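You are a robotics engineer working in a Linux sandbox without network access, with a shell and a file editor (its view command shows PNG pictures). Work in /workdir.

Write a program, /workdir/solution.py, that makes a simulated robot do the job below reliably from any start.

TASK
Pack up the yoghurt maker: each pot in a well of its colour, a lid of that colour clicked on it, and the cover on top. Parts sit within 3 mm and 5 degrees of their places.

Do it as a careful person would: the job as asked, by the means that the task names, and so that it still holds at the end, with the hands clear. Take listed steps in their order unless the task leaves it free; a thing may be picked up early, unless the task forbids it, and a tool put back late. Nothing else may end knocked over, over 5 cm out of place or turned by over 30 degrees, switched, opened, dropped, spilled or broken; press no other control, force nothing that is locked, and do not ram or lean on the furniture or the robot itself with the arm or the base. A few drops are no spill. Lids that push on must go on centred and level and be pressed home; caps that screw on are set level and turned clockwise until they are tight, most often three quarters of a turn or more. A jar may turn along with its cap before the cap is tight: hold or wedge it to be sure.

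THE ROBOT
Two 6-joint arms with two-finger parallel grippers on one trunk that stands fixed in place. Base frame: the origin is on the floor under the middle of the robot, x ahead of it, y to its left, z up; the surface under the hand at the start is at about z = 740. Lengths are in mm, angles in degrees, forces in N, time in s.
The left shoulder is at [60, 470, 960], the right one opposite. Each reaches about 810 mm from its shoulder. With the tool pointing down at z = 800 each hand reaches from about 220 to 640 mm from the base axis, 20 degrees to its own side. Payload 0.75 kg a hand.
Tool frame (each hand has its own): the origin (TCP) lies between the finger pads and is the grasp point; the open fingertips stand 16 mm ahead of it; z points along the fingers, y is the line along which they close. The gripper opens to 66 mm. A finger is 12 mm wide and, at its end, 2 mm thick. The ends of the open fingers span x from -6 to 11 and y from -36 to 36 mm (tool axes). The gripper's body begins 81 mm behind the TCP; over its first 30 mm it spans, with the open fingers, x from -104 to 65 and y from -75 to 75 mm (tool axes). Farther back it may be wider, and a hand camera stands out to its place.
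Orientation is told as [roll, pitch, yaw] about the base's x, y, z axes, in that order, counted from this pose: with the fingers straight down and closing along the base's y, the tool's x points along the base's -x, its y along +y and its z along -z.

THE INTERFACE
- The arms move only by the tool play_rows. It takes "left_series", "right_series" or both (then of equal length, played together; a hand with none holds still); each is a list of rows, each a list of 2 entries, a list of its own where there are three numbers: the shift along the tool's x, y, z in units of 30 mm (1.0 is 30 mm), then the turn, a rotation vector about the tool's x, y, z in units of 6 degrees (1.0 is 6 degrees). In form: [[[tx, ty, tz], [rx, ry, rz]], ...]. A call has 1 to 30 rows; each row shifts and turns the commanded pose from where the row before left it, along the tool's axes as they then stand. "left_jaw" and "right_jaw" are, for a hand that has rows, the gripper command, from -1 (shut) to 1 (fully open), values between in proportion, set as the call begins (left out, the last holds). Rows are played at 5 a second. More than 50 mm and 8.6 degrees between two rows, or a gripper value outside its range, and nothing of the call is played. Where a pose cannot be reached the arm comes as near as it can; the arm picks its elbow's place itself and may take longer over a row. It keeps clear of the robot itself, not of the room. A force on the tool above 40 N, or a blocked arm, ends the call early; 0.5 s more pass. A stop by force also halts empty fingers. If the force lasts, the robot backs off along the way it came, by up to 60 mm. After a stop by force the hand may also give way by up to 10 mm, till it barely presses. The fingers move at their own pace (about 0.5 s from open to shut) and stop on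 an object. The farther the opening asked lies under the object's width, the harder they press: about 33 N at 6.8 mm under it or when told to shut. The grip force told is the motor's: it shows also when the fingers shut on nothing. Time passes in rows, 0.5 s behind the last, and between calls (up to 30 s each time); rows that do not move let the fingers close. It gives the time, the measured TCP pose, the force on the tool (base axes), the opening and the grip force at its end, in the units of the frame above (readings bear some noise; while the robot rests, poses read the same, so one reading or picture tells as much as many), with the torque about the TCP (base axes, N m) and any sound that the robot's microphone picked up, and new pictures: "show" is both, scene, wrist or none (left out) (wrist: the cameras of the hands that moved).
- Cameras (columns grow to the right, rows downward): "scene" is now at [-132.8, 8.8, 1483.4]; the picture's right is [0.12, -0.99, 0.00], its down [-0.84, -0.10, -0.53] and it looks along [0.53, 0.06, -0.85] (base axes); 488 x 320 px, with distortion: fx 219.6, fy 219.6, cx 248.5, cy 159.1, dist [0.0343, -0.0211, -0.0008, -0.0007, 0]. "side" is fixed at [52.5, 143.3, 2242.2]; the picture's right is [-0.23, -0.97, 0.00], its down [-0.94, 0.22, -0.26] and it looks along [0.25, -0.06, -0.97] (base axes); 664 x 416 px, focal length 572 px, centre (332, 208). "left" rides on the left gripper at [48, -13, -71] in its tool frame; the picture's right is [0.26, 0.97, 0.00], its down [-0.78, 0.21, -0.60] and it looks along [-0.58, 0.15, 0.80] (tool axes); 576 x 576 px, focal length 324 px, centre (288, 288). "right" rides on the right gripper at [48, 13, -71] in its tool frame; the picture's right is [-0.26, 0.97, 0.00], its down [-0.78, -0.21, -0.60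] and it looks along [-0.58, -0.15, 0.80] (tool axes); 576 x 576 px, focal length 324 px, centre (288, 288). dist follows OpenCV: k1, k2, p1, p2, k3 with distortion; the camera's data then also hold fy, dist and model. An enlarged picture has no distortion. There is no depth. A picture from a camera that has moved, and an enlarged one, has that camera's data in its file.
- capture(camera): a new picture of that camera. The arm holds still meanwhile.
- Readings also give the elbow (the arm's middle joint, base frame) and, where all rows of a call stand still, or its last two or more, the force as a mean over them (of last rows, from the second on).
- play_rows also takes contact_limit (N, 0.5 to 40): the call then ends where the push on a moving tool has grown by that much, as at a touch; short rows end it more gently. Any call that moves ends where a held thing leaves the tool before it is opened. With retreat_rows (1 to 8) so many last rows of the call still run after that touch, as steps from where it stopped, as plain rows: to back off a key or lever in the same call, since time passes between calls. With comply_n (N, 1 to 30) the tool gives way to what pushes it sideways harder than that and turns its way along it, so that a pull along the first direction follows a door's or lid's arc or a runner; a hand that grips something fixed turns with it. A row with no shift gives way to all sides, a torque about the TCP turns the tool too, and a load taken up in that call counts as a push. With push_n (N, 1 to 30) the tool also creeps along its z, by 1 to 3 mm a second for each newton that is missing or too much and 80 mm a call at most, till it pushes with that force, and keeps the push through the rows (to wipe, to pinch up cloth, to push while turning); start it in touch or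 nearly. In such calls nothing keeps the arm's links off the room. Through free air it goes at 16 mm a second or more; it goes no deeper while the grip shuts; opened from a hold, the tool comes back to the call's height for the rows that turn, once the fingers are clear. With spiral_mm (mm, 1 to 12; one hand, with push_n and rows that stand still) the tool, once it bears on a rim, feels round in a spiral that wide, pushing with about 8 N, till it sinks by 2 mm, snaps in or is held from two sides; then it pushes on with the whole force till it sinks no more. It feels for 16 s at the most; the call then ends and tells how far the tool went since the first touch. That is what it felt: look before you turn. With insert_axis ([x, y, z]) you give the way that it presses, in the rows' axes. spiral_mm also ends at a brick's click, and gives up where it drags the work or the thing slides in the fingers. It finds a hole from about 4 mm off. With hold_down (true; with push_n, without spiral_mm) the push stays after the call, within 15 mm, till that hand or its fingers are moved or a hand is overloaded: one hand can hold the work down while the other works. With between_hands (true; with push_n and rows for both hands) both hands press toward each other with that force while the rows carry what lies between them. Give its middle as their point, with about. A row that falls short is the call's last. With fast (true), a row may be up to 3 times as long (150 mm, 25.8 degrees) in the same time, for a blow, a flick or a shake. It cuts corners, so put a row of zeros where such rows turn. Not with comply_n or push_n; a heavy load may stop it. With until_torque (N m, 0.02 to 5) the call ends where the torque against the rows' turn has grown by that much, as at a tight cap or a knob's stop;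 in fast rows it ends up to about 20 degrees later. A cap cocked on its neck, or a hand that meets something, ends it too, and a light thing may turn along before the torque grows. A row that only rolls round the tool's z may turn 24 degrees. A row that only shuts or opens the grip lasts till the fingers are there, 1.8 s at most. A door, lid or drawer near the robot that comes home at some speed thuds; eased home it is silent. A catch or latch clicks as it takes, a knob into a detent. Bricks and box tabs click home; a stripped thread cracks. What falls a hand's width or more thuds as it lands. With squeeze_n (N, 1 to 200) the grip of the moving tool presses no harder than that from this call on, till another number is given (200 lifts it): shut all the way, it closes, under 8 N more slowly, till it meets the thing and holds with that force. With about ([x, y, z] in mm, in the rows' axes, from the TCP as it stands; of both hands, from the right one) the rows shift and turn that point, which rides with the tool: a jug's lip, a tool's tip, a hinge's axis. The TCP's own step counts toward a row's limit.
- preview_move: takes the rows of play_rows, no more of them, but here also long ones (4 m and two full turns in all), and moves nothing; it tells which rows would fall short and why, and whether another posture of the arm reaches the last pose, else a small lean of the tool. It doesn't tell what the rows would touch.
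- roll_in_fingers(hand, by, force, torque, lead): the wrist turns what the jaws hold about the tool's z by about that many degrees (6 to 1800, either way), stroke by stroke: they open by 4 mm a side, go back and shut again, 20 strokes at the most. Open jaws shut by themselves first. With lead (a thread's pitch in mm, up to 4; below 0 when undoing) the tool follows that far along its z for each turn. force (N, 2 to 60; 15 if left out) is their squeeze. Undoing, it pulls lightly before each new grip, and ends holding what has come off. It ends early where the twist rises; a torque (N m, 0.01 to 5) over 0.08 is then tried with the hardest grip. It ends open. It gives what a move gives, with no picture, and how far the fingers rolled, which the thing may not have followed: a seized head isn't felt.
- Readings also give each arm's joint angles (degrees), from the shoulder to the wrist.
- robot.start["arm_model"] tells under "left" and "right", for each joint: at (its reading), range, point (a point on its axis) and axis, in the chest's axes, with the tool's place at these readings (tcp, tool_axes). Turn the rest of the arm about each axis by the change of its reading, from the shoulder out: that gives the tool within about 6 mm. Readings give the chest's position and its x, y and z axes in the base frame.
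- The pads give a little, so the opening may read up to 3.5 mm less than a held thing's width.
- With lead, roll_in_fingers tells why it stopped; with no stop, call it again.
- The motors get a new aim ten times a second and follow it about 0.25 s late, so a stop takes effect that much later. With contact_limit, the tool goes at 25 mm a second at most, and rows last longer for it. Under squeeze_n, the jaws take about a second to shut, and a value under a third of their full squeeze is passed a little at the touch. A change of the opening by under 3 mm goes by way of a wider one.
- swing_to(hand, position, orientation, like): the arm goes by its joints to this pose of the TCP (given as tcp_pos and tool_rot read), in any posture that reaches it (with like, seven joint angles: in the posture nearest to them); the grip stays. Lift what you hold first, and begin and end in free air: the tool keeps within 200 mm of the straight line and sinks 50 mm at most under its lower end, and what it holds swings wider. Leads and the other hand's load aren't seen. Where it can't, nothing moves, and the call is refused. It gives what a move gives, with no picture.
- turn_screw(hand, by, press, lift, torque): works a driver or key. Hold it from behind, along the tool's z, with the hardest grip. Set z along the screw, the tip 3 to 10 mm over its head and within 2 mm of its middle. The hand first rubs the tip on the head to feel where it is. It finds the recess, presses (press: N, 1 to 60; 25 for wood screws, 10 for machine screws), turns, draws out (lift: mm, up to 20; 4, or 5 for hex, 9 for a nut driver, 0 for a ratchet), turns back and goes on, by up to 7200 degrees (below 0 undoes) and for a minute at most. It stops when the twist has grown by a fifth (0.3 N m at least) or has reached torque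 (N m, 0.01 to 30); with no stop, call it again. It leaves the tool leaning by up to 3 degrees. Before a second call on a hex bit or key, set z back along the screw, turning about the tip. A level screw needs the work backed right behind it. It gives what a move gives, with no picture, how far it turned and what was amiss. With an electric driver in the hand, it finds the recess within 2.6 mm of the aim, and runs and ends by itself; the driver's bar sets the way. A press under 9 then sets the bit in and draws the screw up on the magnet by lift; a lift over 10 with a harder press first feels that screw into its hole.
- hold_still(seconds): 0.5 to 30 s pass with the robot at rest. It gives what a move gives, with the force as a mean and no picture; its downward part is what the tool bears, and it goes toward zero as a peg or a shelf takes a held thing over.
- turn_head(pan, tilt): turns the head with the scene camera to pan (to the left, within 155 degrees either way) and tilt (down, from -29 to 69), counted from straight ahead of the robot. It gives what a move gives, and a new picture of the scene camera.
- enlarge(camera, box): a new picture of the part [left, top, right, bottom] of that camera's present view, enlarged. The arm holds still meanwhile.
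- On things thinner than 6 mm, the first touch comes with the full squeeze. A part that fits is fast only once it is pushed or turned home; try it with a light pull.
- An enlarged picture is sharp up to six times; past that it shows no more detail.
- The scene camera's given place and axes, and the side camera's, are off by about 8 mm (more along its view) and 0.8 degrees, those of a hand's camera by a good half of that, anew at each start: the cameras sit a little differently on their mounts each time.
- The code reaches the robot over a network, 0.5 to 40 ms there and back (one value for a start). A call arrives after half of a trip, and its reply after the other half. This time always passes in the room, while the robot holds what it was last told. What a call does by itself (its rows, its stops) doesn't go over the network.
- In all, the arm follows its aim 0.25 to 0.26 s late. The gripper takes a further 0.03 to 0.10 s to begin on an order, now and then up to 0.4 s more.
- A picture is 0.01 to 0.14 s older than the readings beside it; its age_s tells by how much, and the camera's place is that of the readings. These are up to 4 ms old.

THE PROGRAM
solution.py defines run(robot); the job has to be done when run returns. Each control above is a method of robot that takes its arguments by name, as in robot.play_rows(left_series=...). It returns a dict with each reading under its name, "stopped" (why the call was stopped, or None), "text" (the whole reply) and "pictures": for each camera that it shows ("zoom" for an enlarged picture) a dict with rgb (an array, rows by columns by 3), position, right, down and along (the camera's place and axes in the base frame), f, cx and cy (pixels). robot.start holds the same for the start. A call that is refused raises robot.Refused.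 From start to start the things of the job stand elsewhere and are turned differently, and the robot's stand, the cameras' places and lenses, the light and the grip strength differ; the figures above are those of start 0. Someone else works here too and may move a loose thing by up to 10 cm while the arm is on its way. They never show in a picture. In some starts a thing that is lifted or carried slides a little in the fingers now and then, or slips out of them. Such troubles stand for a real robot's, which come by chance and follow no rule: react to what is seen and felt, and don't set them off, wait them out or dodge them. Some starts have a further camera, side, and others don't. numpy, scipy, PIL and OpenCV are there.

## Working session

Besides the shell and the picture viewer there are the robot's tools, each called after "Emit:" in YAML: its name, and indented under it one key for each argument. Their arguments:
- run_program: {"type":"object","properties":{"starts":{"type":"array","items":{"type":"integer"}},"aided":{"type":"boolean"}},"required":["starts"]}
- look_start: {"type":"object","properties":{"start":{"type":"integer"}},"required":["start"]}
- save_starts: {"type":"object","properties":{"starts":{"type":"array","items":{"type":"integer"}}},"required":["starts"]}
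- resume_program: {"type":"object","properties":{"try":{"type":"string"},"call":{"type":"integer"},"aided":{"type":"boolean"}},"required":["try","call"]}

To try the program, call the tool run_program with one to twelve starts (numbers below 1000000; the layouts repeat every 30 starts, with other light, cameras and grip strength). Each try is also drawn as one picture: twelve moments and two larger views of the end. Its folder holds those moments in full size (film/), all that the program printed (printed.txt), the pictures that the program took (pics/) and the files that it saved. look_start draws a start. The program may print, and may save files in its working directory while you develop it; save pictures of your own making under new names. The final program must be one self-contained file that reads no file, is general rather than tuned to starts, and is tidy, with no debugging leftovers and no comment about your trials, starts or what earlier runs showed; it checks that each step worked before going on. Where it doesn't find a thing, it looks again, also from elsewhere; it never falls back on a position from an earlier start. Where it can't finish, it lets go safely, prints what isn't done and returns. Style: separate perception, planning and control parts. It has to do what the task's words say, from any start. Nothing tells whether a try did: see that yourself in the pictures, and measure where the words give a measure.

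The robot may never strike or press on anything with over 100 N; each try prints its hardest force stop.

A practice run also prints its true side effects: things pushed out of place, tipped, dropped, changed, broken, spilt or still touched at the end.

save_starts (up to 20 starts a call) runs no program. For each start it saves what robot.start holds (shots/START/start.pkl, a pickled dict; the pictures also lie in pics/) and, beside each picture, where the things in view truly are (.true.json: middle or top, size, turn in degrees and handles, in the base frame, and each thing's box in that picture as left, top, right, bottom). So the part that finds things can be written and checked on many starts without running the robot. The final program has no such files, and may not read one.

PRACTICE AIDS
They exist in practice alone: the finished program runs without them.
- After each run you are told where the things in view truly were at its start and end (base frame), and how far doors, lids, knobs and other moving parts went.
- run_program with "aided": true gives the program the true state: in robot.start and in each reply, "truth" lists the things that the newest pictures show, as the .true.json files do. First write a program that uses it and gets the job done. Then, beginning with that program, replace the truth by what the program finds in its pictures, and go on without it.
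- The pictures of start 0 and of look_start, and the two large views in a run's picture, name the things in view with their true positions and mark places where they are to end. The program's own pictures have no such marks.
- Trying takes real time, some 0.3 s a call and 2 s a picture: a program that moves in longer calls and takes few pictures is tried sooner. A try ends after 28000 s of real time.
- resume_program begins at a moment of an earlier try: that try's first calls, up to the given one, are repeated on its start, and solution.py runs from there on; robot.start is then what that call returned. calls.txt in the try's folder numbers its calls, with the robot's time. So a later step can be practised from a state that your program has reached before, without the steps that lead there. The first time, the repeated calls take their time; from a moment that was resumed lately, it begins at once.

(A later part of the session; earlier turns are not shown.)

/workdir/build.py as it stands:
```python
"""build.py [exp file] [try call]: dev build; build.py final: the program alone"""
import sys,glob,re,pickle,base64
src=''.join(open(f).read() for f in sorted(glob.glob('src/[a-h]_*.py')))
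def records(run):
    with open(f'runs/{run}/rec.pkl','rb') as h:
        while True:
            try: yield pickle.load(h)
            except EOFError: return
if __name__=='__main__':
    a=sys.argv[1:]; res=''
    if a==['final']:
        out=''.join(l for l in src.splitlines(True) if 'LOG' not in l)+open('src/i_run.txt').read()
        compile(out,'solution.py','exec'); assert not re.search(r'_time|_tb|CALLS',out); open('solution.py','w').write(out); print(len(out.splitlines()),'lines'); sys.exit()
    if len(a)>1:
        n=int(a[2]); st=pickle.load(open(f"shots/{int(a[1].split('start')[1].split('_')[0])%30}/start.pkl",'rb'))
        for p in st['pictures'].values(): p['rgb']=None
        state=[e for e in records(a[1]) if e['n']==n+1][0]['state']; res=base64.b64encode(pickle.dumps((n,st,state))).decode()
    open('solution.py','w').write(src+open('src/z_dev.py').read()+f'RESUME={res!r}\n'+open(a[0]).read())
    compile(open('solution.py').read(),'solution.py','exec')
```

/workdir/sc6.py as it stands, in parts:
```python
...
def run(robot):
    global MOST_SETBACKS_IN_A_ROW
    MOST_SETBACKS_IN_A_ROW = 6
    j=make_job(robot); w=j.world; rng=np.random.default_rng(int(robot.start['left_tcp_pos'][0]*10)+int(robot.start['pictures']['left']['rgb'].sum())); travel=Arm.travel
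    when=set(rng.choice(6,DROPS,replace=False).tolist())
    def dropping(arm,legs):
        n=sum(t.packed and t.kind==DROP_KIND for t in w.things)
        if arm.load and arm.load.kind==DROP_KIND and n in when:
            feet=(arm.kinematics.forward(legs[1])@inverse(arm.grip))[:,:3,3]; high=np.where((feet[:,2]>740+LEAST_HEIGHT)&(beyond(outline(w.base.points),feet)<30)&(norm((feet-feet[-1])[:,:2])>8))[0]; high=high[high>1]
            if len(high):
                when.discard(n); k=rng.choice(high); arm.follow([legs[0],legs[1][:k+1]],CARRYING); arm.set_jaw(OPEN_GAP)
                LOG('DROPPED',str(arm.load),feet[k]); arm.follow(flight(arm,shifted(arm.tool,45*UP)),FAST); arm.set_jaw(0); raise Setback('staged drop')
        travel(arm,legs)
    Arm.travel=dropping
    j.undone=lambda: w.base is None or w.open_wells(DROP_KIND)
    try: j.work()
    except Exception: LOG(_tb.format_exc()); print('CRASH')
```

Emit:
run_program:
  starts: [202,203,204,205,206,207,208,209,210,211,212,213]

```text
start 202: the program ran to its end; ended at 779 s after 443 calls; force stops 0; side effects: none; picture: runs/048_start202/film.png
truly, at the start (base frame, mm): yoghurt maker base middle [469.0, 180.0, 767.0], turned -90.0 degrees; yoghurt pot middle [698.0, -166.0, 774.0], turned -41.0 degrees; yoghurt pot middle [638.0, 0.0, 774.0], turned -93.0 degrees; yoghurt pot middle [444.0, -82.0, 782.0], turned 180.0 degrees; yoghurt pot middle [616.0, -364.0, 774.0], turned 119.0 degrees; yoghurt pot middle [616.0, 133.0, 774.0], turned 162.0 degrees; yoghurt pot middle [423.0, -332.0, 774.0], turned 12.0 degrees; clear cover middle [555.0, 549.0, 788.0], turned 6.0 degrees; pot lid middle [316.0, 523.0, 756.0], turned 159.0 degrees; pot lid middle [329.0, -94.0, 756.0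], turned -118.0 degrees; pot lid middle [344.0, 708.0, 748.0], turned 137.0 degrees; pot lid middle [317.0, 207.0, 748.0], turned 83.0 degrees; pot lid middle [593.0, -91.0, 755.0], turned -21.0 degrees; pot lid middle [319.0, 295.0, 748.0], turned -50.0 degrees; parts board middle [443.0, -105.0, 744.0], turned -89.0 degrees
truly, at the end (base frame, mm): yoghurt maker base middle [469.0, 180.0, 767.0], turned -90.0 degrees; yoghurt pot middle [429.0, 250.0, 796.0], turned 85.0 degrees; yoghurt pot middle [429.0, 180.0, 796.0], turned 11.0 degrees; yoghurt pot middle [429.0, 110.0, 796.0], turned -169.0 degrees; yoghurt pot middle [507.0, 250.0, 796.0], turned -166.0 degrees; yoghurt pot middle [508.0, 181.0, 796.0], turned 150.0 degrees; yoghurt pot middle [507.0, 110.0, 796.0], turned 67.0 degrees; clear cover middle [468.0, 180.0, 828.0], turned -90.0 degrees; pot lid middle [508.0, 181.0, 830.0], turned 113.0 degrees; pot lid middle [507.0, 110.0, 830.0], turned -92.0 degrees; pot lid middle [507.0, 250.0, 830.0], turned 101.0 degrees; pot lid middle [429.0, 110.0, 830.0], turned 55.0 degrees; pot lid middle [429.0, 250.0, 830.0], turned 104.0 degrees; pot lid middle [429.0, 180.0, 830.0], turned -45.0 degrees; parts board middle [449.0, 470.0, 744.0], turned -90.0 degrees
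The yoghurt maker is packed.

start 203: the program ran to its end; ended at 652 s after 389 calls; force stops 0; side effects: none; picture: runs/048_start203/film.png
truly, at the start (base frame, mm): yoghurt maker base middle [469.0, 280.0, 767.0], turned -90.0 degrees; yoghurt pot middle [364.0, 6.0, 782.0], turned 132.0 degrees; yoghurt pot middle [361.0, -206.0, 774.0], turned -44.0 degrees; yoghurt pot middle [625.0, 306.0, 774.0], turned 111.0 degrees; yoghurt pot middle [374.0, 103.0, 782.0], turned -105.0 degrees; yoghurt pot middle [580.0, 100.0, 782.0], turned -91.0 degrees; yoghurt pot middle [324.0, -92.0, 782.0], turned 118.0 degrees; clear cover middle [511.0, 662.0, 790.0], turned 112.0 degrees; pot lid middle [334.0, 581.0, 756.0], turned -106.0 degrees; pot lid middle [457.0, 102.0, 756.0], turned 19.0 degrees; pot lid middle [335.0, 725.0, 753.0], turned -91.0 degrees; pot lid middle [456.0, 16.0, 756.0], turned 78.0 degrees; pot lid middle [556.0, -180.0, 752.0], turned 90.0 degrees; pot lid middle [531.0, 447.0, 756.0], turned -99.0 degrees; parts board middle [444.0, -11.0, 744.0], turned -93.0 degrees
truly, at the end (base frame, mm): yoghurt maker base middle [469.0, 280.0, 767.0], turned -90.0 degrees; yoghurt pot middle [507.0, 280.0, 796.0], turned 135.0 degrees; yoghurt pot middle [430.0, 280.0, 796.0], turned -31.0 degrees; yoghurt pot middle [431.0, 209.0, 796.0], turned 153.0 degrees; yoghurt pot middle [507.0, 350.0, 796.0], turned -101.0 degrees; yoghurt pot middle [430.0, 350.0, 796.0], turned -104.0 degrees; yoghurt pot middle [509.0, 210.0, 796.0], turned 153.0 degrees; clear cover middle [470.0, 279.0, 828.0], turned -90.0 degrees; pot lid middle [507.0, 280.0, 830.0], turned -162.0 degrees; pot lid middle [509.0, 210.0, 830.0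], turned 62.0 degrees; pot lid middle [431.0, 209.0, 830.0], turned -159.0 degrees; pot lid middle [507.0, 350.0, 830.0], turned 92.0 degrees; pot lid middle [430.0, 350.0, 830.0], turned 148.0 degrees; pot lid middle [430.0, 280.0, 830.0], turned -53.0 degrees
The yoghurt maker is packed.

start 204: the program ran to its end; ended at 815 s after 478 calls; force stops 0; side effects: none; picture: runs/048_start204/film.png
truly, at the start (base frame, mm): yoghurt maker base middle [517.0, 180.0, 767.0], turned -96.0 degrees; yoghurt pot middle [621.0, -176.0, 778.0], turned 177.0 degrees; yoghurt pot middle [702.0, -247.0, 774.0], turned 149.0 degrees; yoghurt pot middle [320.0, 96.0, 774.0], turned 155.0 degrees; yoghurt pot middle [404.0, -340.0, 774.0], turned -113.0 degrees; yoghurt pot middle [467.0, -126.0, 782.0], turned -74.0 degrees; yoghurt pot middle [361.0, -5.0, 782.0], turned 123.0 degrees; clear cover middle [572.0, 515.0, 790.0], turned 8.0 degrees; pot lid middle [339.0, 360.0, 756.0], turned 46.0 degrees; pot lid middle [565.0, -95.0, 756.0], turned -100.0 degrees; pot lid middle [388.0, 603.0, 756.0], turned -99.0 degrees; pot lid middle [320.0, -211.0, 756.0], turned -14.0 degrees; pot lid middle [597.0, -281.0, 748.0], turned 94.0 degrees; pot lid middle [338.0, 271.0, 748.0], turned -11.0 degrees; parts board middle [449.0, -110.0, 744.0], turned -90.0 degrees; parts board middle [449.0, 470.0, 744.0], turned -90.0 degrees
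truly, at the end (base frame, mm): yoghurt maker base middle [517.0, 180.0, 767.0], turned -96.0 degrees; yoghurt pot middle [556.0, 177.0, 796.0], turned -149.0 degrees; yoghurt pot middle [478.0, 185.0, 796.0], turned -172.0 degrees; yoghurt pot middle [562.0, 246.0, 796.0], turned 156.0 degrees; yoghurt pot middle [471.0, 115.0, 796.0], turned 32.0 degrees; yoghurt pot middle [484.0, 254.0, 796.0], turned -57.0 degrees; yoghurt pot middle [548.0, 107.0, 796.0], turned 144.0 degrees; clear cover middle [516.0, 181.0, 828.0], turned -96.0 degrees; pot lid middle [556.0, 177.0, 830.0], turned 7.0 degrees; pot lid middle [478.0, 185.0, 830.0], turned -58.0 degrees; pot lid middle [562.0, 246.0, 830.0], turned -146.0 degrees; pot lid middle [471.0, 115.0, 830.0], turned 23.0 degrees; pot lid middle [484.0, 254.0, 830.0], turned 68.0 degrees; pot lid middle [548.0, 107.0, 830.0], turned 49.0 degrees; parts board middle [449.0, 470.0, 744.0], turned -90.0 degrees
The yoghurt maker is packed.

start 205: the program ran to its end; ended at 636 s after 360 calls; force stops 0; side effects: none; picture: runs/048_start205/film.png
truly, at the start (base frame, mm): yoghurt maker base middle [412.0, 81.0, 767.0], turned 90.0 degrees; yoghurt pot middle [378.0, -440.0, 774.0], turned -83.0 degrees; yoghurt pot middle [520.0, -296.0, 782.0], turned -78.0 degrees; yoghurt pot middle [560.0, 75.0, 774.0], turned 3.0 degrees; yoghurt pot middle [611.0, -457.0, 774.0], turned 150.0 degrees; yoghurt pot middle [581.0, -2.0, 774.0], turned -12.0 degrees; yoghurt pot middle [700.0, -233.0, 774.0], turned 133.0 degrees; clear cover middle [550.0, 366.0, 790.0], turned -86.0 degrees; pot lid middle [314.0, 351.0, 756.0], turned 95.0 degrees; pot lid middle [422.0, -206.0, 756.0], turned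 109.0 degrees; pot lid middle [456.0, 571.0, 748.0], turned 178.0 degrees; pot lid middle [343.0, -110.0, 756.0], turned 120.0 degrees; pot lid middle [328.0, -223.0, 756.0], turned -171.0 degrees; pot lid middle [602.0, 160.0, 748.0], turned -164.0 degrees; parts board middle [426.0, -204.0, 744.0], turned -89.0 degrees; parts board middle [441.0, 363.0, 744.0], turned -88.0 degrees
truly, at the end (base frame, mm): yoghurt maker base middle [412.0, 81.0, 767.0], turned 90.0 degrees; yoghurt pot middle [450.0, 10.0, 796.0], turned 15.0 degrees; yoghurt pot middle [373.0, 151.0, 796.0], turned 34.0 degrees; yoghurt pot middle [373.0, 10.0, 796.0], turned -25.0 degrees; yoghurt pot middle [451.0, 151.0, 796.0], turned -172.0 degrees; yoghurt pot middle [373.0, 80.0, 796.0], turned -4.0 degrees; yoghurt pot middle [450.0, 81.0, 796.0], turned 166.0 degrees; clear cover middle [411.0, 80.0, 828.0], turned -90.0 degrees; pot lid middle [373.0, 80.0, 830.0], turned 69.0 degrees; pot lid middle [373.0, 151.0, 830.0], turned -124.0 degrees; pot lid middle [451.0, 151.0, 830.0], turned 176.0 degrees; pot lid middle [373.0, 10.0, 830.0], turned 125.0 degrees; pot lid middle [450.0, 10.0, 830.0], turned -112.0 degrees; pot lid middle [450.0, 81.0, 830.0], turned 149.0 degrees
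The yoghurt maker is packed.

start 206: the program ran to its end; ended at 688 s after 404 calls; force stops 0; side effects: none; picture: runs/048_start206/film.png
truly, at the start (base frame, mm): yoghurt maker base middle [392.0, 133.0, 767.0], turned 92.0 degrees; yoghurt pot middle [530.0, -390.0, 774.0], turned 16.0 degrees; yoghurt pot middle [537.0, -190.0, 782.0], turned 161.0 degrees; yoghurt pot middle [556.0, 107.0, 774.0], turned 66.0 degrees; yoghurt pot middle [428.0, -136.0, 782.0], turned 128.0 degrees; yoghurt pot middle [674.0, -174.0, 774.0], turned -153.0 degrees; yoghurt pot middle [433.0, -306.0, 780.0], turned -58.0 degrees; clear cover middle [495.0, 492.0, 790.0], turned -84.0 degrees; pot lid middle [344.0, 420.0, 756.0], turned -90.0 degrees; pot lid middle [542.0, 231.0, 748.0], turned 89.0 degrees; pot lid middle [317.0, 521.0, 756.0], turned 159.0 degrees; pot lid middle [511.0, -49.0, 756.0], turned -108.0 degrees; pot lid middle [363.0, -406.0, 748.0], turned 143.0 degrees; pot lid middle [344.0, 328.0, 756.0], turned -90.0 degrees; parts board middle [441.0, -154.0, 744.0], turned -91.0 degrees; parts board middle [449.0, 420.0, 744.0], turned -90.0 degrees
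truly, at the end (base frame, mm): yoghurt maker base middle [392.0, 133.0, 767.0], turned 92.0 degrees; yoghurt pot middle [352.0, 132.0, 796.0], turned 149.0 degrees; yoghurt pot middle [431.0, 134.0, 796.0], turned -163.0 degrees; yoghurt pot middle [427.0, 205.0, 796.0], turned 66.0 degrees; yoghurt pot middle [355.0, 61.0, 796.0], turned 147.0 degrees; yoghurt pot middle [433.0, 65.0, 796.0], turned -125.0 degrees; yoghurt pot middle [350.0, 202.0, 796.0], turned -18.0 degrees; clear cover middle [391.0, 133.0, 828.0], turned -88.0 degrees; pot lid middle [433.0, 65.0, 830.0], turned -148.0 degrees; pot lid middle [350.0, 202.0, 830.0], turned 63.0 degrees; pot lid middle [355.0, 61.0, 830.0], turned 79.0 degrees; pot lid middle [427.0, 205.0, 830.0], turned -94.0 degrees; pot lid middle [352.0, 132.0, 830.0], turned 6.0 degrees; pot lid middle [431.0, 134.0, 830.0], turned -105.0 degrees; parts board middle [449.0, 420.0, 744.0], turned -90.0 degrees
The yoghurt maker is packed.

start 207: the program ran to its end; ended at 725 s after 422 calls; force stops 0; side effects: none; picture: runs/048_start207/film.png
truly, at the start (base frame, mm): yoghurt maker base middle [351.0, 161.0, 767.0], turned 3.0 degrees; yoghurt pot middle [545.0, 13.0, 774.0], turned 42.0 degrees; yoghurt pot middle [483.0, -286.0, 782.0], turned -88.0 degrees; yoghurt pot middle [562.0, 135.0, 774.0], turned 86.0 degrees; yoghurt pot middle [383.0, -249.0, 782.0], turned -1.0 degrees; yoghurt pot middle [627.0, -294.0, 774.0], turned 109.0 degrees; yoghurt pot middle [673.0, -188.0, 774.0], turned -77.0 degrees; clear cover middle [447.0, 420.0, 790.0], turned -90.0 degrees; pot lid middle [547.0, 229.0, 748.0], turned -141.0 degrees; pot lid middle [325.0, -152.0, 756.0], turned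 62.0 degrees; pot lid middle [294.0, 512.0, 756.0], turned -90.0 degrees; pot lid middle [445.0, -449.0, 748.0], turned 74.0 degrees; pot lid middle [444.0, -60.0, 756.0], turned -93.0 degrees; pot lid middle [278.0, 629.0, 748.0], turned 95.0 degrees; parts board middle [383.0, -147.0, 744.0], turned -93.0 degrees; parts board middle [399.0, 420.0, 744.0], turned -90.0 degrees
truly, at the end (base frame, mm): yoghurt maker base middle [351.0, 161.0, 767.0], turned 3.0 degrees; yoghurt pot middle [349.0, 200.0, 796.0], turned 84.0 degrees; yoghurt pot middle [352.0, 122.0, 796.0], turned -58.0 degrees; yoghurt pot middle [423.0, 126.0, 796.0], turned 75.0 degrees; yoghurt pot middle [279.0, 197.0, 796.0], turned 31.0 degrees; yoghurt pot middle [283.0, 119.0, 796.0], turned 139.0 degrees; yoghurt pot middle [419.0, 203.0, 796.0], turned 103.0 degrees; clear cover middle [351.0, 162.0, 828.0], turned 3.0 degrees; pot lid middle [283.0, 119.0, 830.0], turned -143.0 degrees; pot lid middle [419.0, 203.0, 830.0], turned 113.0 degrees; pot lid middle [423.0, 126.0, 830.0], turned -115.0 degrees; pot lid middle [279.0, 197.0, 830.0], turned 20.0 degrees; pot lid middle [349.0, 200.0, 830.0], turned -84.0 degrees; pot lid middle [352.0, 122.0, 830.0], turned 48.0 degrees; parts board middle [399.0, 420.0, 744.0], turned -90.0 degrees
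The yoghurt maker is packed.

start 208: the program ran to its end; ended at 715 s after 412 calls; force stops 0; side effects: none; picture: runs/048_start208/film.png
truly, at the start (base frame, mm): yoghurt maker base middle [419.0, 130.0, 767.0], turned -90.0 degrees; yoghurt pot middle [591.0, -396.0, 774.0], turned 106.0 degrees; yoghurt pot middle [392.0, -273.0, 782.0], turned -96.0 degrees; yoghurt pot middle [270.0, 87.0, 774.0], turned -149.0 degrees; yoghurt pot middle [400.0, -180.0, 782.0], turned 54.0 degrees; yoghurt pot middle [413.0, -88.0, 782.0], turned 143.0 degrees; yoghurt pot middle [569.0, -142.0, 778.0], turned 88.0 degrees; clear cover middle [472.0, 413.0, 790.0], turned -93.0 degrees; pot lid middle [293.0, 432.0, 756.0], turned -128.0 degrees; pot lid middle [301.0, -68.0, 756.0], turned -90.0 degrees; pot lid middle [325.0, 530.0, 756.0], turned 111.0 degrees; pot lid middle [279.0, -172.0, 756.0], turned 157.0 degrees; pot lid middle [310.0, -289.0, 756.0], turned -89.0 degrees; pot lid middle [314.0, 329.0, 756.0], turned -93.0 degrees; parts board middle [399.0, -160.0, 744.0], turned -90.0 degrees; parts board middle [424.0, 415.0, 744.0], turned -93.0 degrees
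truly, at the end (base frame, mm): yoghurt maker base middle [419.0, 130.0, 767.0], turned -90.0 degrees; yoghurt pot middle [380.0, 201.0, 796.0], turned 96.0 degrees; yoghurt pot middle [380.0, 131.0, 796.0], turned 17.0 degrees; yoghurt pot middle [379.0, 60.0, 796.0], turned -161.0 degrees; yoghurt pot middle [458.0, 201.0, 796.0], turned 78.0 degrees; yoghurt pot middle [458.0, 131.0, 796.0], turned 161.0 degrees; yoghurt pot middle [459.0, 60.0, 796.0], turned 79.0 degrees; clear cover middle [418.0, 131.0, 828.0], turned -90.0 degrees; pot lid middle [458.0, 131.0, 830.0], turned -180.0 degrees; pot lid middle [459.0, 60.0, 830.0], turned -56.0 degrees; pot lid middle [379.0, 60.0, 830.0], turned 65.0 degrees; pot lid middle [458.0, 201.0, 830.0], turned -122.0 degrees; pot lid middle [380.0, 201.0, 830.0], turned -57.0 degrees; pot lid middle [380.0, 131.0, 830.0], turned -120.0 degrees; parts board middle [424.0, 415.0, 744.0], turned -93.0 degrees
The yoghurt maker is packed.

start 209: the program ran to its end; ended at 696 s after 407 calls; force stops 0; side effects: none; picture: runs/048_start209/film.png
truly, at the start (base frame, mm): yoghurt maker base middle [469.0, 80.0, 767.0], turned -90.0 degrees; yoghurt pot middle [460.0, -500.0, 774.0], turned -35.0 degrees; yoghurt pot middle [530.0, -369.0, 780.0], turned 127.0 degrees; yoghurt pot middle [635.0, 65.0, 774.0], turned 13.0 degrees; yoghurt pot middle [431.0, -291.0, 782.0], turned -119.0 degrees; yoghurt pot middle [747.0, -207.0, 774.0], turned 34.0 degrees; yoghurt pot middle [557.0, -128.0, 782.0], turned 0.0 degrees; clear cover middle [497.0, 370.0, 790.0], turned -90.0 degrees; pot lid middle [344.0, 370.0, 756.0], turned -90.0 degrees; pot lid middle [310.0, -110.0, 756.0],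 turned 36.0 degrees; pot lid middle [343.0, 577.0, 748.0], turned -156.0 degrees; pot lid middle [328.0, -210.0, 756.0], turned -91.0 degrees; pot lid middle [429.0, -137.0, 756.0], turned 179.0 degrees; pot lid middle [329.0, 252.0, 756.0], turned 168.0 degrees; parts board middle [426.0, -212.0, 744.0], turned -91.0 degrees; parts board middle [449.0, 370.0, 744.0], turned -90.0 degrees
truly, at the end (base frame, mm): yoghurt maker base middle [469.0, 80.0, 767.0], turned -90.0 degrees; yoghurt pot middle [509.0, 80.0, 796.0], turned -79.0 degrees; yoghurt pot middle [430.0, 80.0, 796.0], turned -143.0 degrees; yoghurt pot middle [508.0, 150.0, 796.0], turned 7.0 degrees; yoghurt pot middle [431.0, 10.0, 796.0], turned -88.0 degrees; yoghurt pot middle [430.0, 151.0, 796.0], turned -41.0 degrees; yoghurt pot middle [508.0, 11.0, 796.0], turned 10.0 degrees; clear cover middle [470.0, 80.0, 828.0], turned -90.0 degrees; pot lid middle [509.0, 80.0, 830.0], turned -122.0 degrees; pot lid middle [508.0, 11.0, 830.0], turned 56.0 degrees; pot lid middle [508.0, 150.0, 830.0], turned -173.0 degrees; pot lid middle [431.0, 10.0, 830.0], turned -44.0 degrees; pot lid middle [430.0, 151.0, 830.0], turned -135.0 degrees; pot lid middle [430.0, 80.0, 830.0], turned 160.0 degrees
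The yoghurt maker is packed.

start 210: the program ran to its end; ended at 741 s after 438 calls; force stops 0; side effects: none; picture: runs/048_start210/film.png
truly, at the start (base frame, mm): yoghurt maker base middle [509.0, 129.0, 767.0], turned 177.0 degrees; yoghurt pot middle [537.0, -138.0, 782.0], turned 77.0 degrees; yoghurt pot middle [657.0, -311.0, 774.0], turned -46.0 degrees; yoghurt pot middle [552.0, -422.0, 774.0], turned -177.0 degrees; yoghurt pot middle [722.0, -205.0, 774.0], turned -80.0 degrees; yoghurt pot middle [591.0, -44.0, 782.0], turned -159.0 degrees; yoghurt pot middle [330.0, -183.0, 782.0], turned -99.0 degrees; clear cover middle [504.0, 418.0, 790.0], turned -89.0 degrees; pot lid middle [328.0, 381.0, 756.0], turned -3.0 degrees; pot lid middle [309.0, 51.0, 748.0], turned -67.0 degrees; pot lid middle [319.0, 562.0, 753.0], turned 91.0 degrees; pot lid middle [445.0, -60.0, 756.0], turned 142.0 degrees; pot lid middle [374.0, -443.0, 748.0], turned -75.0 degrees; pot lid middle [347.0, 297.0, 756.0], turned -74.0 degrees; parts board middle [449.0, -160.0, 744.0], turned -90.0 degrees; parts board middle [456.0, 417.0, 744.0], turned -89.0 degrees
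truly, at the end (base frame, mm): yoghurt maker base middle [509.0, 129.0, 767.0], turned 177.0 degrees; yoghurt pot middle [582.0, 163.0, 796.0], turned 140.0 degrees; yoghurt pot middle [437.0, 95.0, 796.0], turned -6.0 degrees; yoghurt pot middle [576.0, 86.0, 796.0], turned 174.0 degrees; yoghurt pot middle [441.0, 173.0, 796.0], turned -54.0 degrees; yoghurt pot middle [507.0, 90.0, 796.0], turned -147.0 degrees; yoghurt pot middle [511.0, 167.0, 796.0], turned -97.0 degrees; clear cover middle [508.0, 130.0, 828.0], turned -3.0 degrees; pot lid middle [582.0, 163.0, 830.0], turned 56.0 degrees; pot lid middle [437.0, 95.0, 830.0], turned -72.0 degrees; pot lid middle [441.0, 173.0, 830.0], turned 110.0 degrees; pot lid middle [576.0, 86.0, 830.0], turned 170.0 degrees; pot lid middle [507.0, 90.0, 830.0], turned -64.0 degrees; pot lid middle [511.0, 167.0, 830.0], turned -106.0 degrees; parts board middle [456.0, 417.0, 744.0], turned -89.0 degrees
The yoghurt maker is packed.

start 211: the program ran to its end; ended at 645 s after 393 calls; force stops 0; side effects: none; picture: runs/048_start211/film.png
truly, at the start (base frame, mm): yoghurt maker base middle [469.0, 330.0, 767.0], turned -90.0 degrees; yoghurt pot middle [538.0, -20.0, 782.0], turned 39.0 degrees; yoghurt pot middle [330.0, 280.0, 774.0], turned 82.0 degrees; yoghurt pot middle [449.0, 132.0, 782.0], turned -90.0 degrees; yoghurt pot middle [633.0, 189.0, 774.0], turned 161.0 degrees; yoghurt pot middle [606.0, 101.0, 780.0], turned 146.0 degrees; yoghurt pot middle [600.0, -122.0, 778.0], turned 40.0 degrees; clear cover middle [497.0, 620.0, 790.0], turned -90.0 degrees; pot lid middle [434.0, 881.0, 748.0], turned 114.0 degrees; pot lid middle [626.0, 322.0, 748.0], turned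 14.0 degrees; pot lid middle [316.0, 619.0, 756.0], turned -63.0 degrees; pot lid middle [415.0, 41.0, 756.0], turned 177.0 degrees; pot lid middle [348.0, -167.0, 748.0], turned 159.0 degrees; pot lid middle [323.0, 533.0, 756.0], turned -90.0 degrees; parts board middle [449.0, 40.0, 744.0], turned -90.0 degrees
truly, at the end (base frame, mm): yoghurt maker base middle [469.0, 330.0, 767.0], turned -90.0 degrees; yoghurt pot middle [507.0, 331.0, 796.0], turned 38.0 degrees; yoghurt pot middle [507.0, 261.0, 796.0], turned 73.0 degrees; yoghurt pot middle [507.0, 400.0, 796.0], turned -98.0 degrees; yoghurt pot middle [430.0, 261.0, 796.0], turned -173.0 degrees; yoghurt pot middle [429.0, 400.0, 796.0], turned 92.0 degrees; yoghurt pot middle [429.0, 331.0, 796.0], turned 89.0 degrees; clear cover middle [469.0, 330.0, 828.0], turned 90.0 degrees; pot lid middle [507.0, 331.0, 830.0], turned 108.0 degrees; pot lid middle [429.0, 331.0, 830.0], turned -22.0 degrees; pot lid middle [430.0, 261.0, 830.0], turned -93.0 degrees; pot lid middle [507.0, 400.0, 830.0], turned -162.0 degrees; pot lid middle [429.0, 400.0, 830.0], turned 178.0 degrees; pot lid middle [507.0, 261.0, 830.0], turned -157.0 degrees
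The yoghurt maker is packed.

start 212: the program ran to its end; ended at 766 s after 459 calls; force stops 0; side effects: none; picture: runs/048_start212/film.png
truly, at the start (base frame, mm): yoghurt maker base middle [467.0, 179.0, 767.0], turned -94.0 degrees; yoghurt pot middle [562.0, -82.0, 782.0], turned -89.0 degrees; yoghurt pot middle [612.0, 7.0, 779.0], turned 176.0 degrees; yoghurt pot middle [484.0, -15.0, 782.0], turned 167.0 degrees; yoghurt pot middle [563.0, -186.0, 782.0], turned -178.0 degrees; yoghurt pot middle [313.0, -20.0, 782.0], turned -58.0 degrees; yoghurt pot middle [661.0, -278.0, 774.0], turned -42.0 degrees; clear cover middle [504.0, 519.0, 790.0], turned 91.0 degrees; pot lid middle [344.0, 470.0, 756.0], turned -90.0 degrees; pot lid middle [361.0, -248.0, 756.0], turned -120.0 degrees; pot lid middle [367.0, 726.0, 748.0], turned -174.0 degrees; pot lid middle [386.0, -141.0, 756.0], turned -34.0 degrees; pot lid middle [467.0, -116.0, 756.0], turned -88.0 degrees; pot lid middle [325.0, 390.0, 756.0], turned 102.0 degrees; parts board middle [449.0, -110.0, 744.0], turned -90.0 degrees; parts board middle [449.0, 470.0, 744.0], turned -90.0 degrees
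truly, at the end (base frame, mm): yoghurt maker base middle [467.0, 179.0, 767.0], turned -94.0 degrees; yoghurt pot middle [433.0, 252.0, 796.0], turned -62.0 degrees; yoghurt pot middle [428.0, 182.0, 796.0], turned 120.0 degrees; yoghurt pot middle [424.0, 112.0, 796.0], turned 171.0 degrees; yoghurt pot middle [511.0, 246.0, 796.0], turned -150.0 degrees; yoghurt pot middle [506.0, 177.0, 796.0], turned -50.0 degrees; yoghurt pot middle [500.0, 107.0, 796.0], turned 9.0 degrees; clear cover middle [466.0, 180.0, 828.0], turned -94.0 degrees; pot lid middle [506.0, 177.0, 830.0], turned -123.0 degrees; pot lid middle [428.0, 182.0, 830.0], turned -143.0 degrees; pot lid middle [424.0, 112.0, 830.0], turned 162.0 degrees; pot lid middle [511.0, 246.0, 830.0], turned -29.0 degrees; pot lid middle [433.0, 252.0, 830.0], turned -38.0 degrees; pot lid middle [500.0, 107.0, 830.0], turned 139.0 degrees; parts board middle [449.0, 470.0, 744.0], turned -90.0 degrees
The yoghurt maker is packed.

start 213: the program ran to its end; ended at 784 s after 461 calls; force stops 0; side effects: none; picture: runs/048_start213/film.png
truly, at the start (base frame, mm): yoghurt maker base middle [473.0, 229.0, 767.0], turned -88.0 degrees; yoghurt pot middle [724.0, -116.0, 774.0], turned 141.0 degrees; yoghurt pot middle [603.0, -214.0, 779.0], turned 136.0 degrees; yoghurt pot middle [321.0, -227.0, 774.0], turned 71.0 degrees; yoghurt pot middle [462.0, -105.0, 782.0], turned 166.0 degrees; yoghurt pot middle [622.0, -29.0, 774.0], turned -65.0 degrees; yoghurt pot middle [447.0, -226.0, 778.0], turned 15.0 degrees; clear cover middle [504.0, 565.0, 790.0], turned 83.0 degrees; pot lid middle [309.0, 441.0, 756.0], turned 88.0 degrees; pot lid middle [323.0, 72.0, 755.0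], turned 175.0 degrees; pot lid middle [355.0, 538.0, 756.0], turned 174.0 degrees; pot lid middle [376.0, -9.0, 756.0], turned 93.0 degrees; pot lid middle [364.0, -107.0, 756.0], turned 23.0 degrees; pot lid middle [313.0, 179.0, 748.0], turned 151.0 degrees; parts board middle [449.0, -60.0, 744.0], turned -90.0 degrees
truly, at the end (base frame, mm): yoghurt maker base middle [473.0, 229.0, 767.0], turned -88.0 degrees; yoghurt pot middle [431.0, 298.0, 796.0], turned -133.0 degrees; yoghurt pot middle [514.0, 162.0, 796.0], turned -167.0 degrees; yoghurt pot middle [509.0, 302.0, 796.0], turned -127.0 degrees; yoghurt pot middle [436.0, 159.0, 796.0], turned 153.0 degrees; yoghurt pot middle [511.0, 232.0, 796.0], turned -54.0 degrees; yoghurt pot middle [434.0, 229.0, 796.0], turned 175.0 degrees; clear cover middle [472.0, 230.0, 828.0], turned -88.0 degrees; pot lid middle [511.0, 232.0, 830.0], turned 56.0 degrees; pot lid middle [434.0, 229.0, 830.0], turned -162.0 degrees; pot lid middle [436.0, 159.0, 830.0], turned 132.0 degrees; pot lid middle [509.0, 302.0, 830.0], turned 118.0 degrees; pot lid middle [431.0, 298.0, 830.0], turned 61.0 degrees; pot lid middle [514.0, 162.0, 830.0], turned 155.0 degrees; parts board middle [449.0, 520.0, 744.0], turned -90.0 degrees
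The yoghurt maker is packed.
```

```bash
cd /workdir; ls runs/048_start202/film; ls runs/048_start202/pics | tail -3; python - <<'EOF'
import cv2,glob,numpy as np
ims=[]
for r in sorted(glob.glob('runs/048_*')):
    f=sorted(p for p in glob.glob(r+'/pics/*') if not p.endswith('json'))[-1]; im=cv2.resize(cv2.imread(f),(400,400)); cv2.putText(im,r[-3:],(5,22),0,.8,(255,255,0),2); ims.append(im)
cv2.imwrite('views/a.png',np.vstack([np.hstack(ims[i:i+4]) for i in (0,4,8)]))
EOF
sed "1s/.*/DROP_KIND, DROPS, LEAST_HEIGHT = 'lid', 3, 55/" sc6.py > sc8.py
```

```text
00_0s.png
01_36s.png
02_63s.png
03_107s.png
04_136s.png
05_191s.png
06_238s.png
07_334s.png
08_418s.png
09_581s.png
10_680s.png
11_779s.png
467_left.png
492_left.json
492_left.png
```

View /workdir/views/a.png

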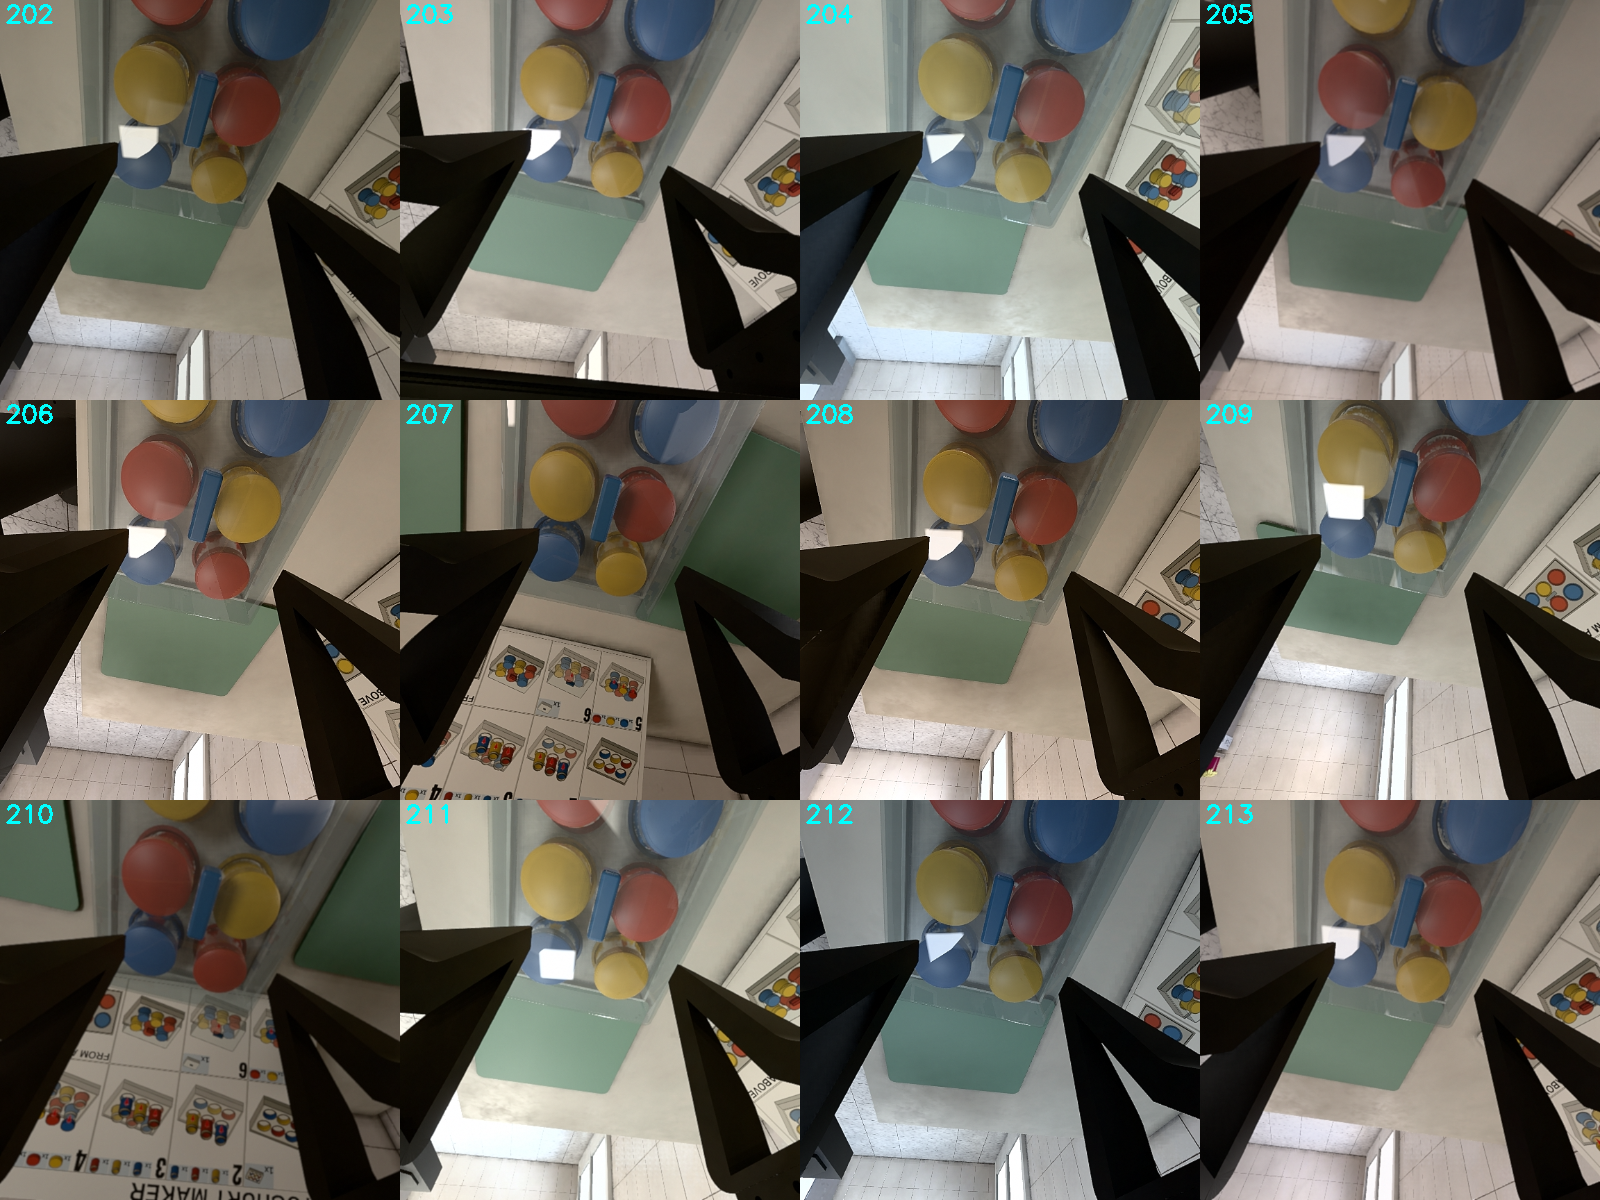

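```bash
cd /workdir && sed -i 's/j.undone=lambda: w.base is None or w.open_wells(DROP_KIND)/j.undone=lambda: CALLS()<640 and (w.base is None or w.open_wells(DROP_KIND))/; s/IN_A_ROW = 6/IN_A_ROW = 5/' sc8.py && python build.py sc8.py
```

```text
(no output)
```

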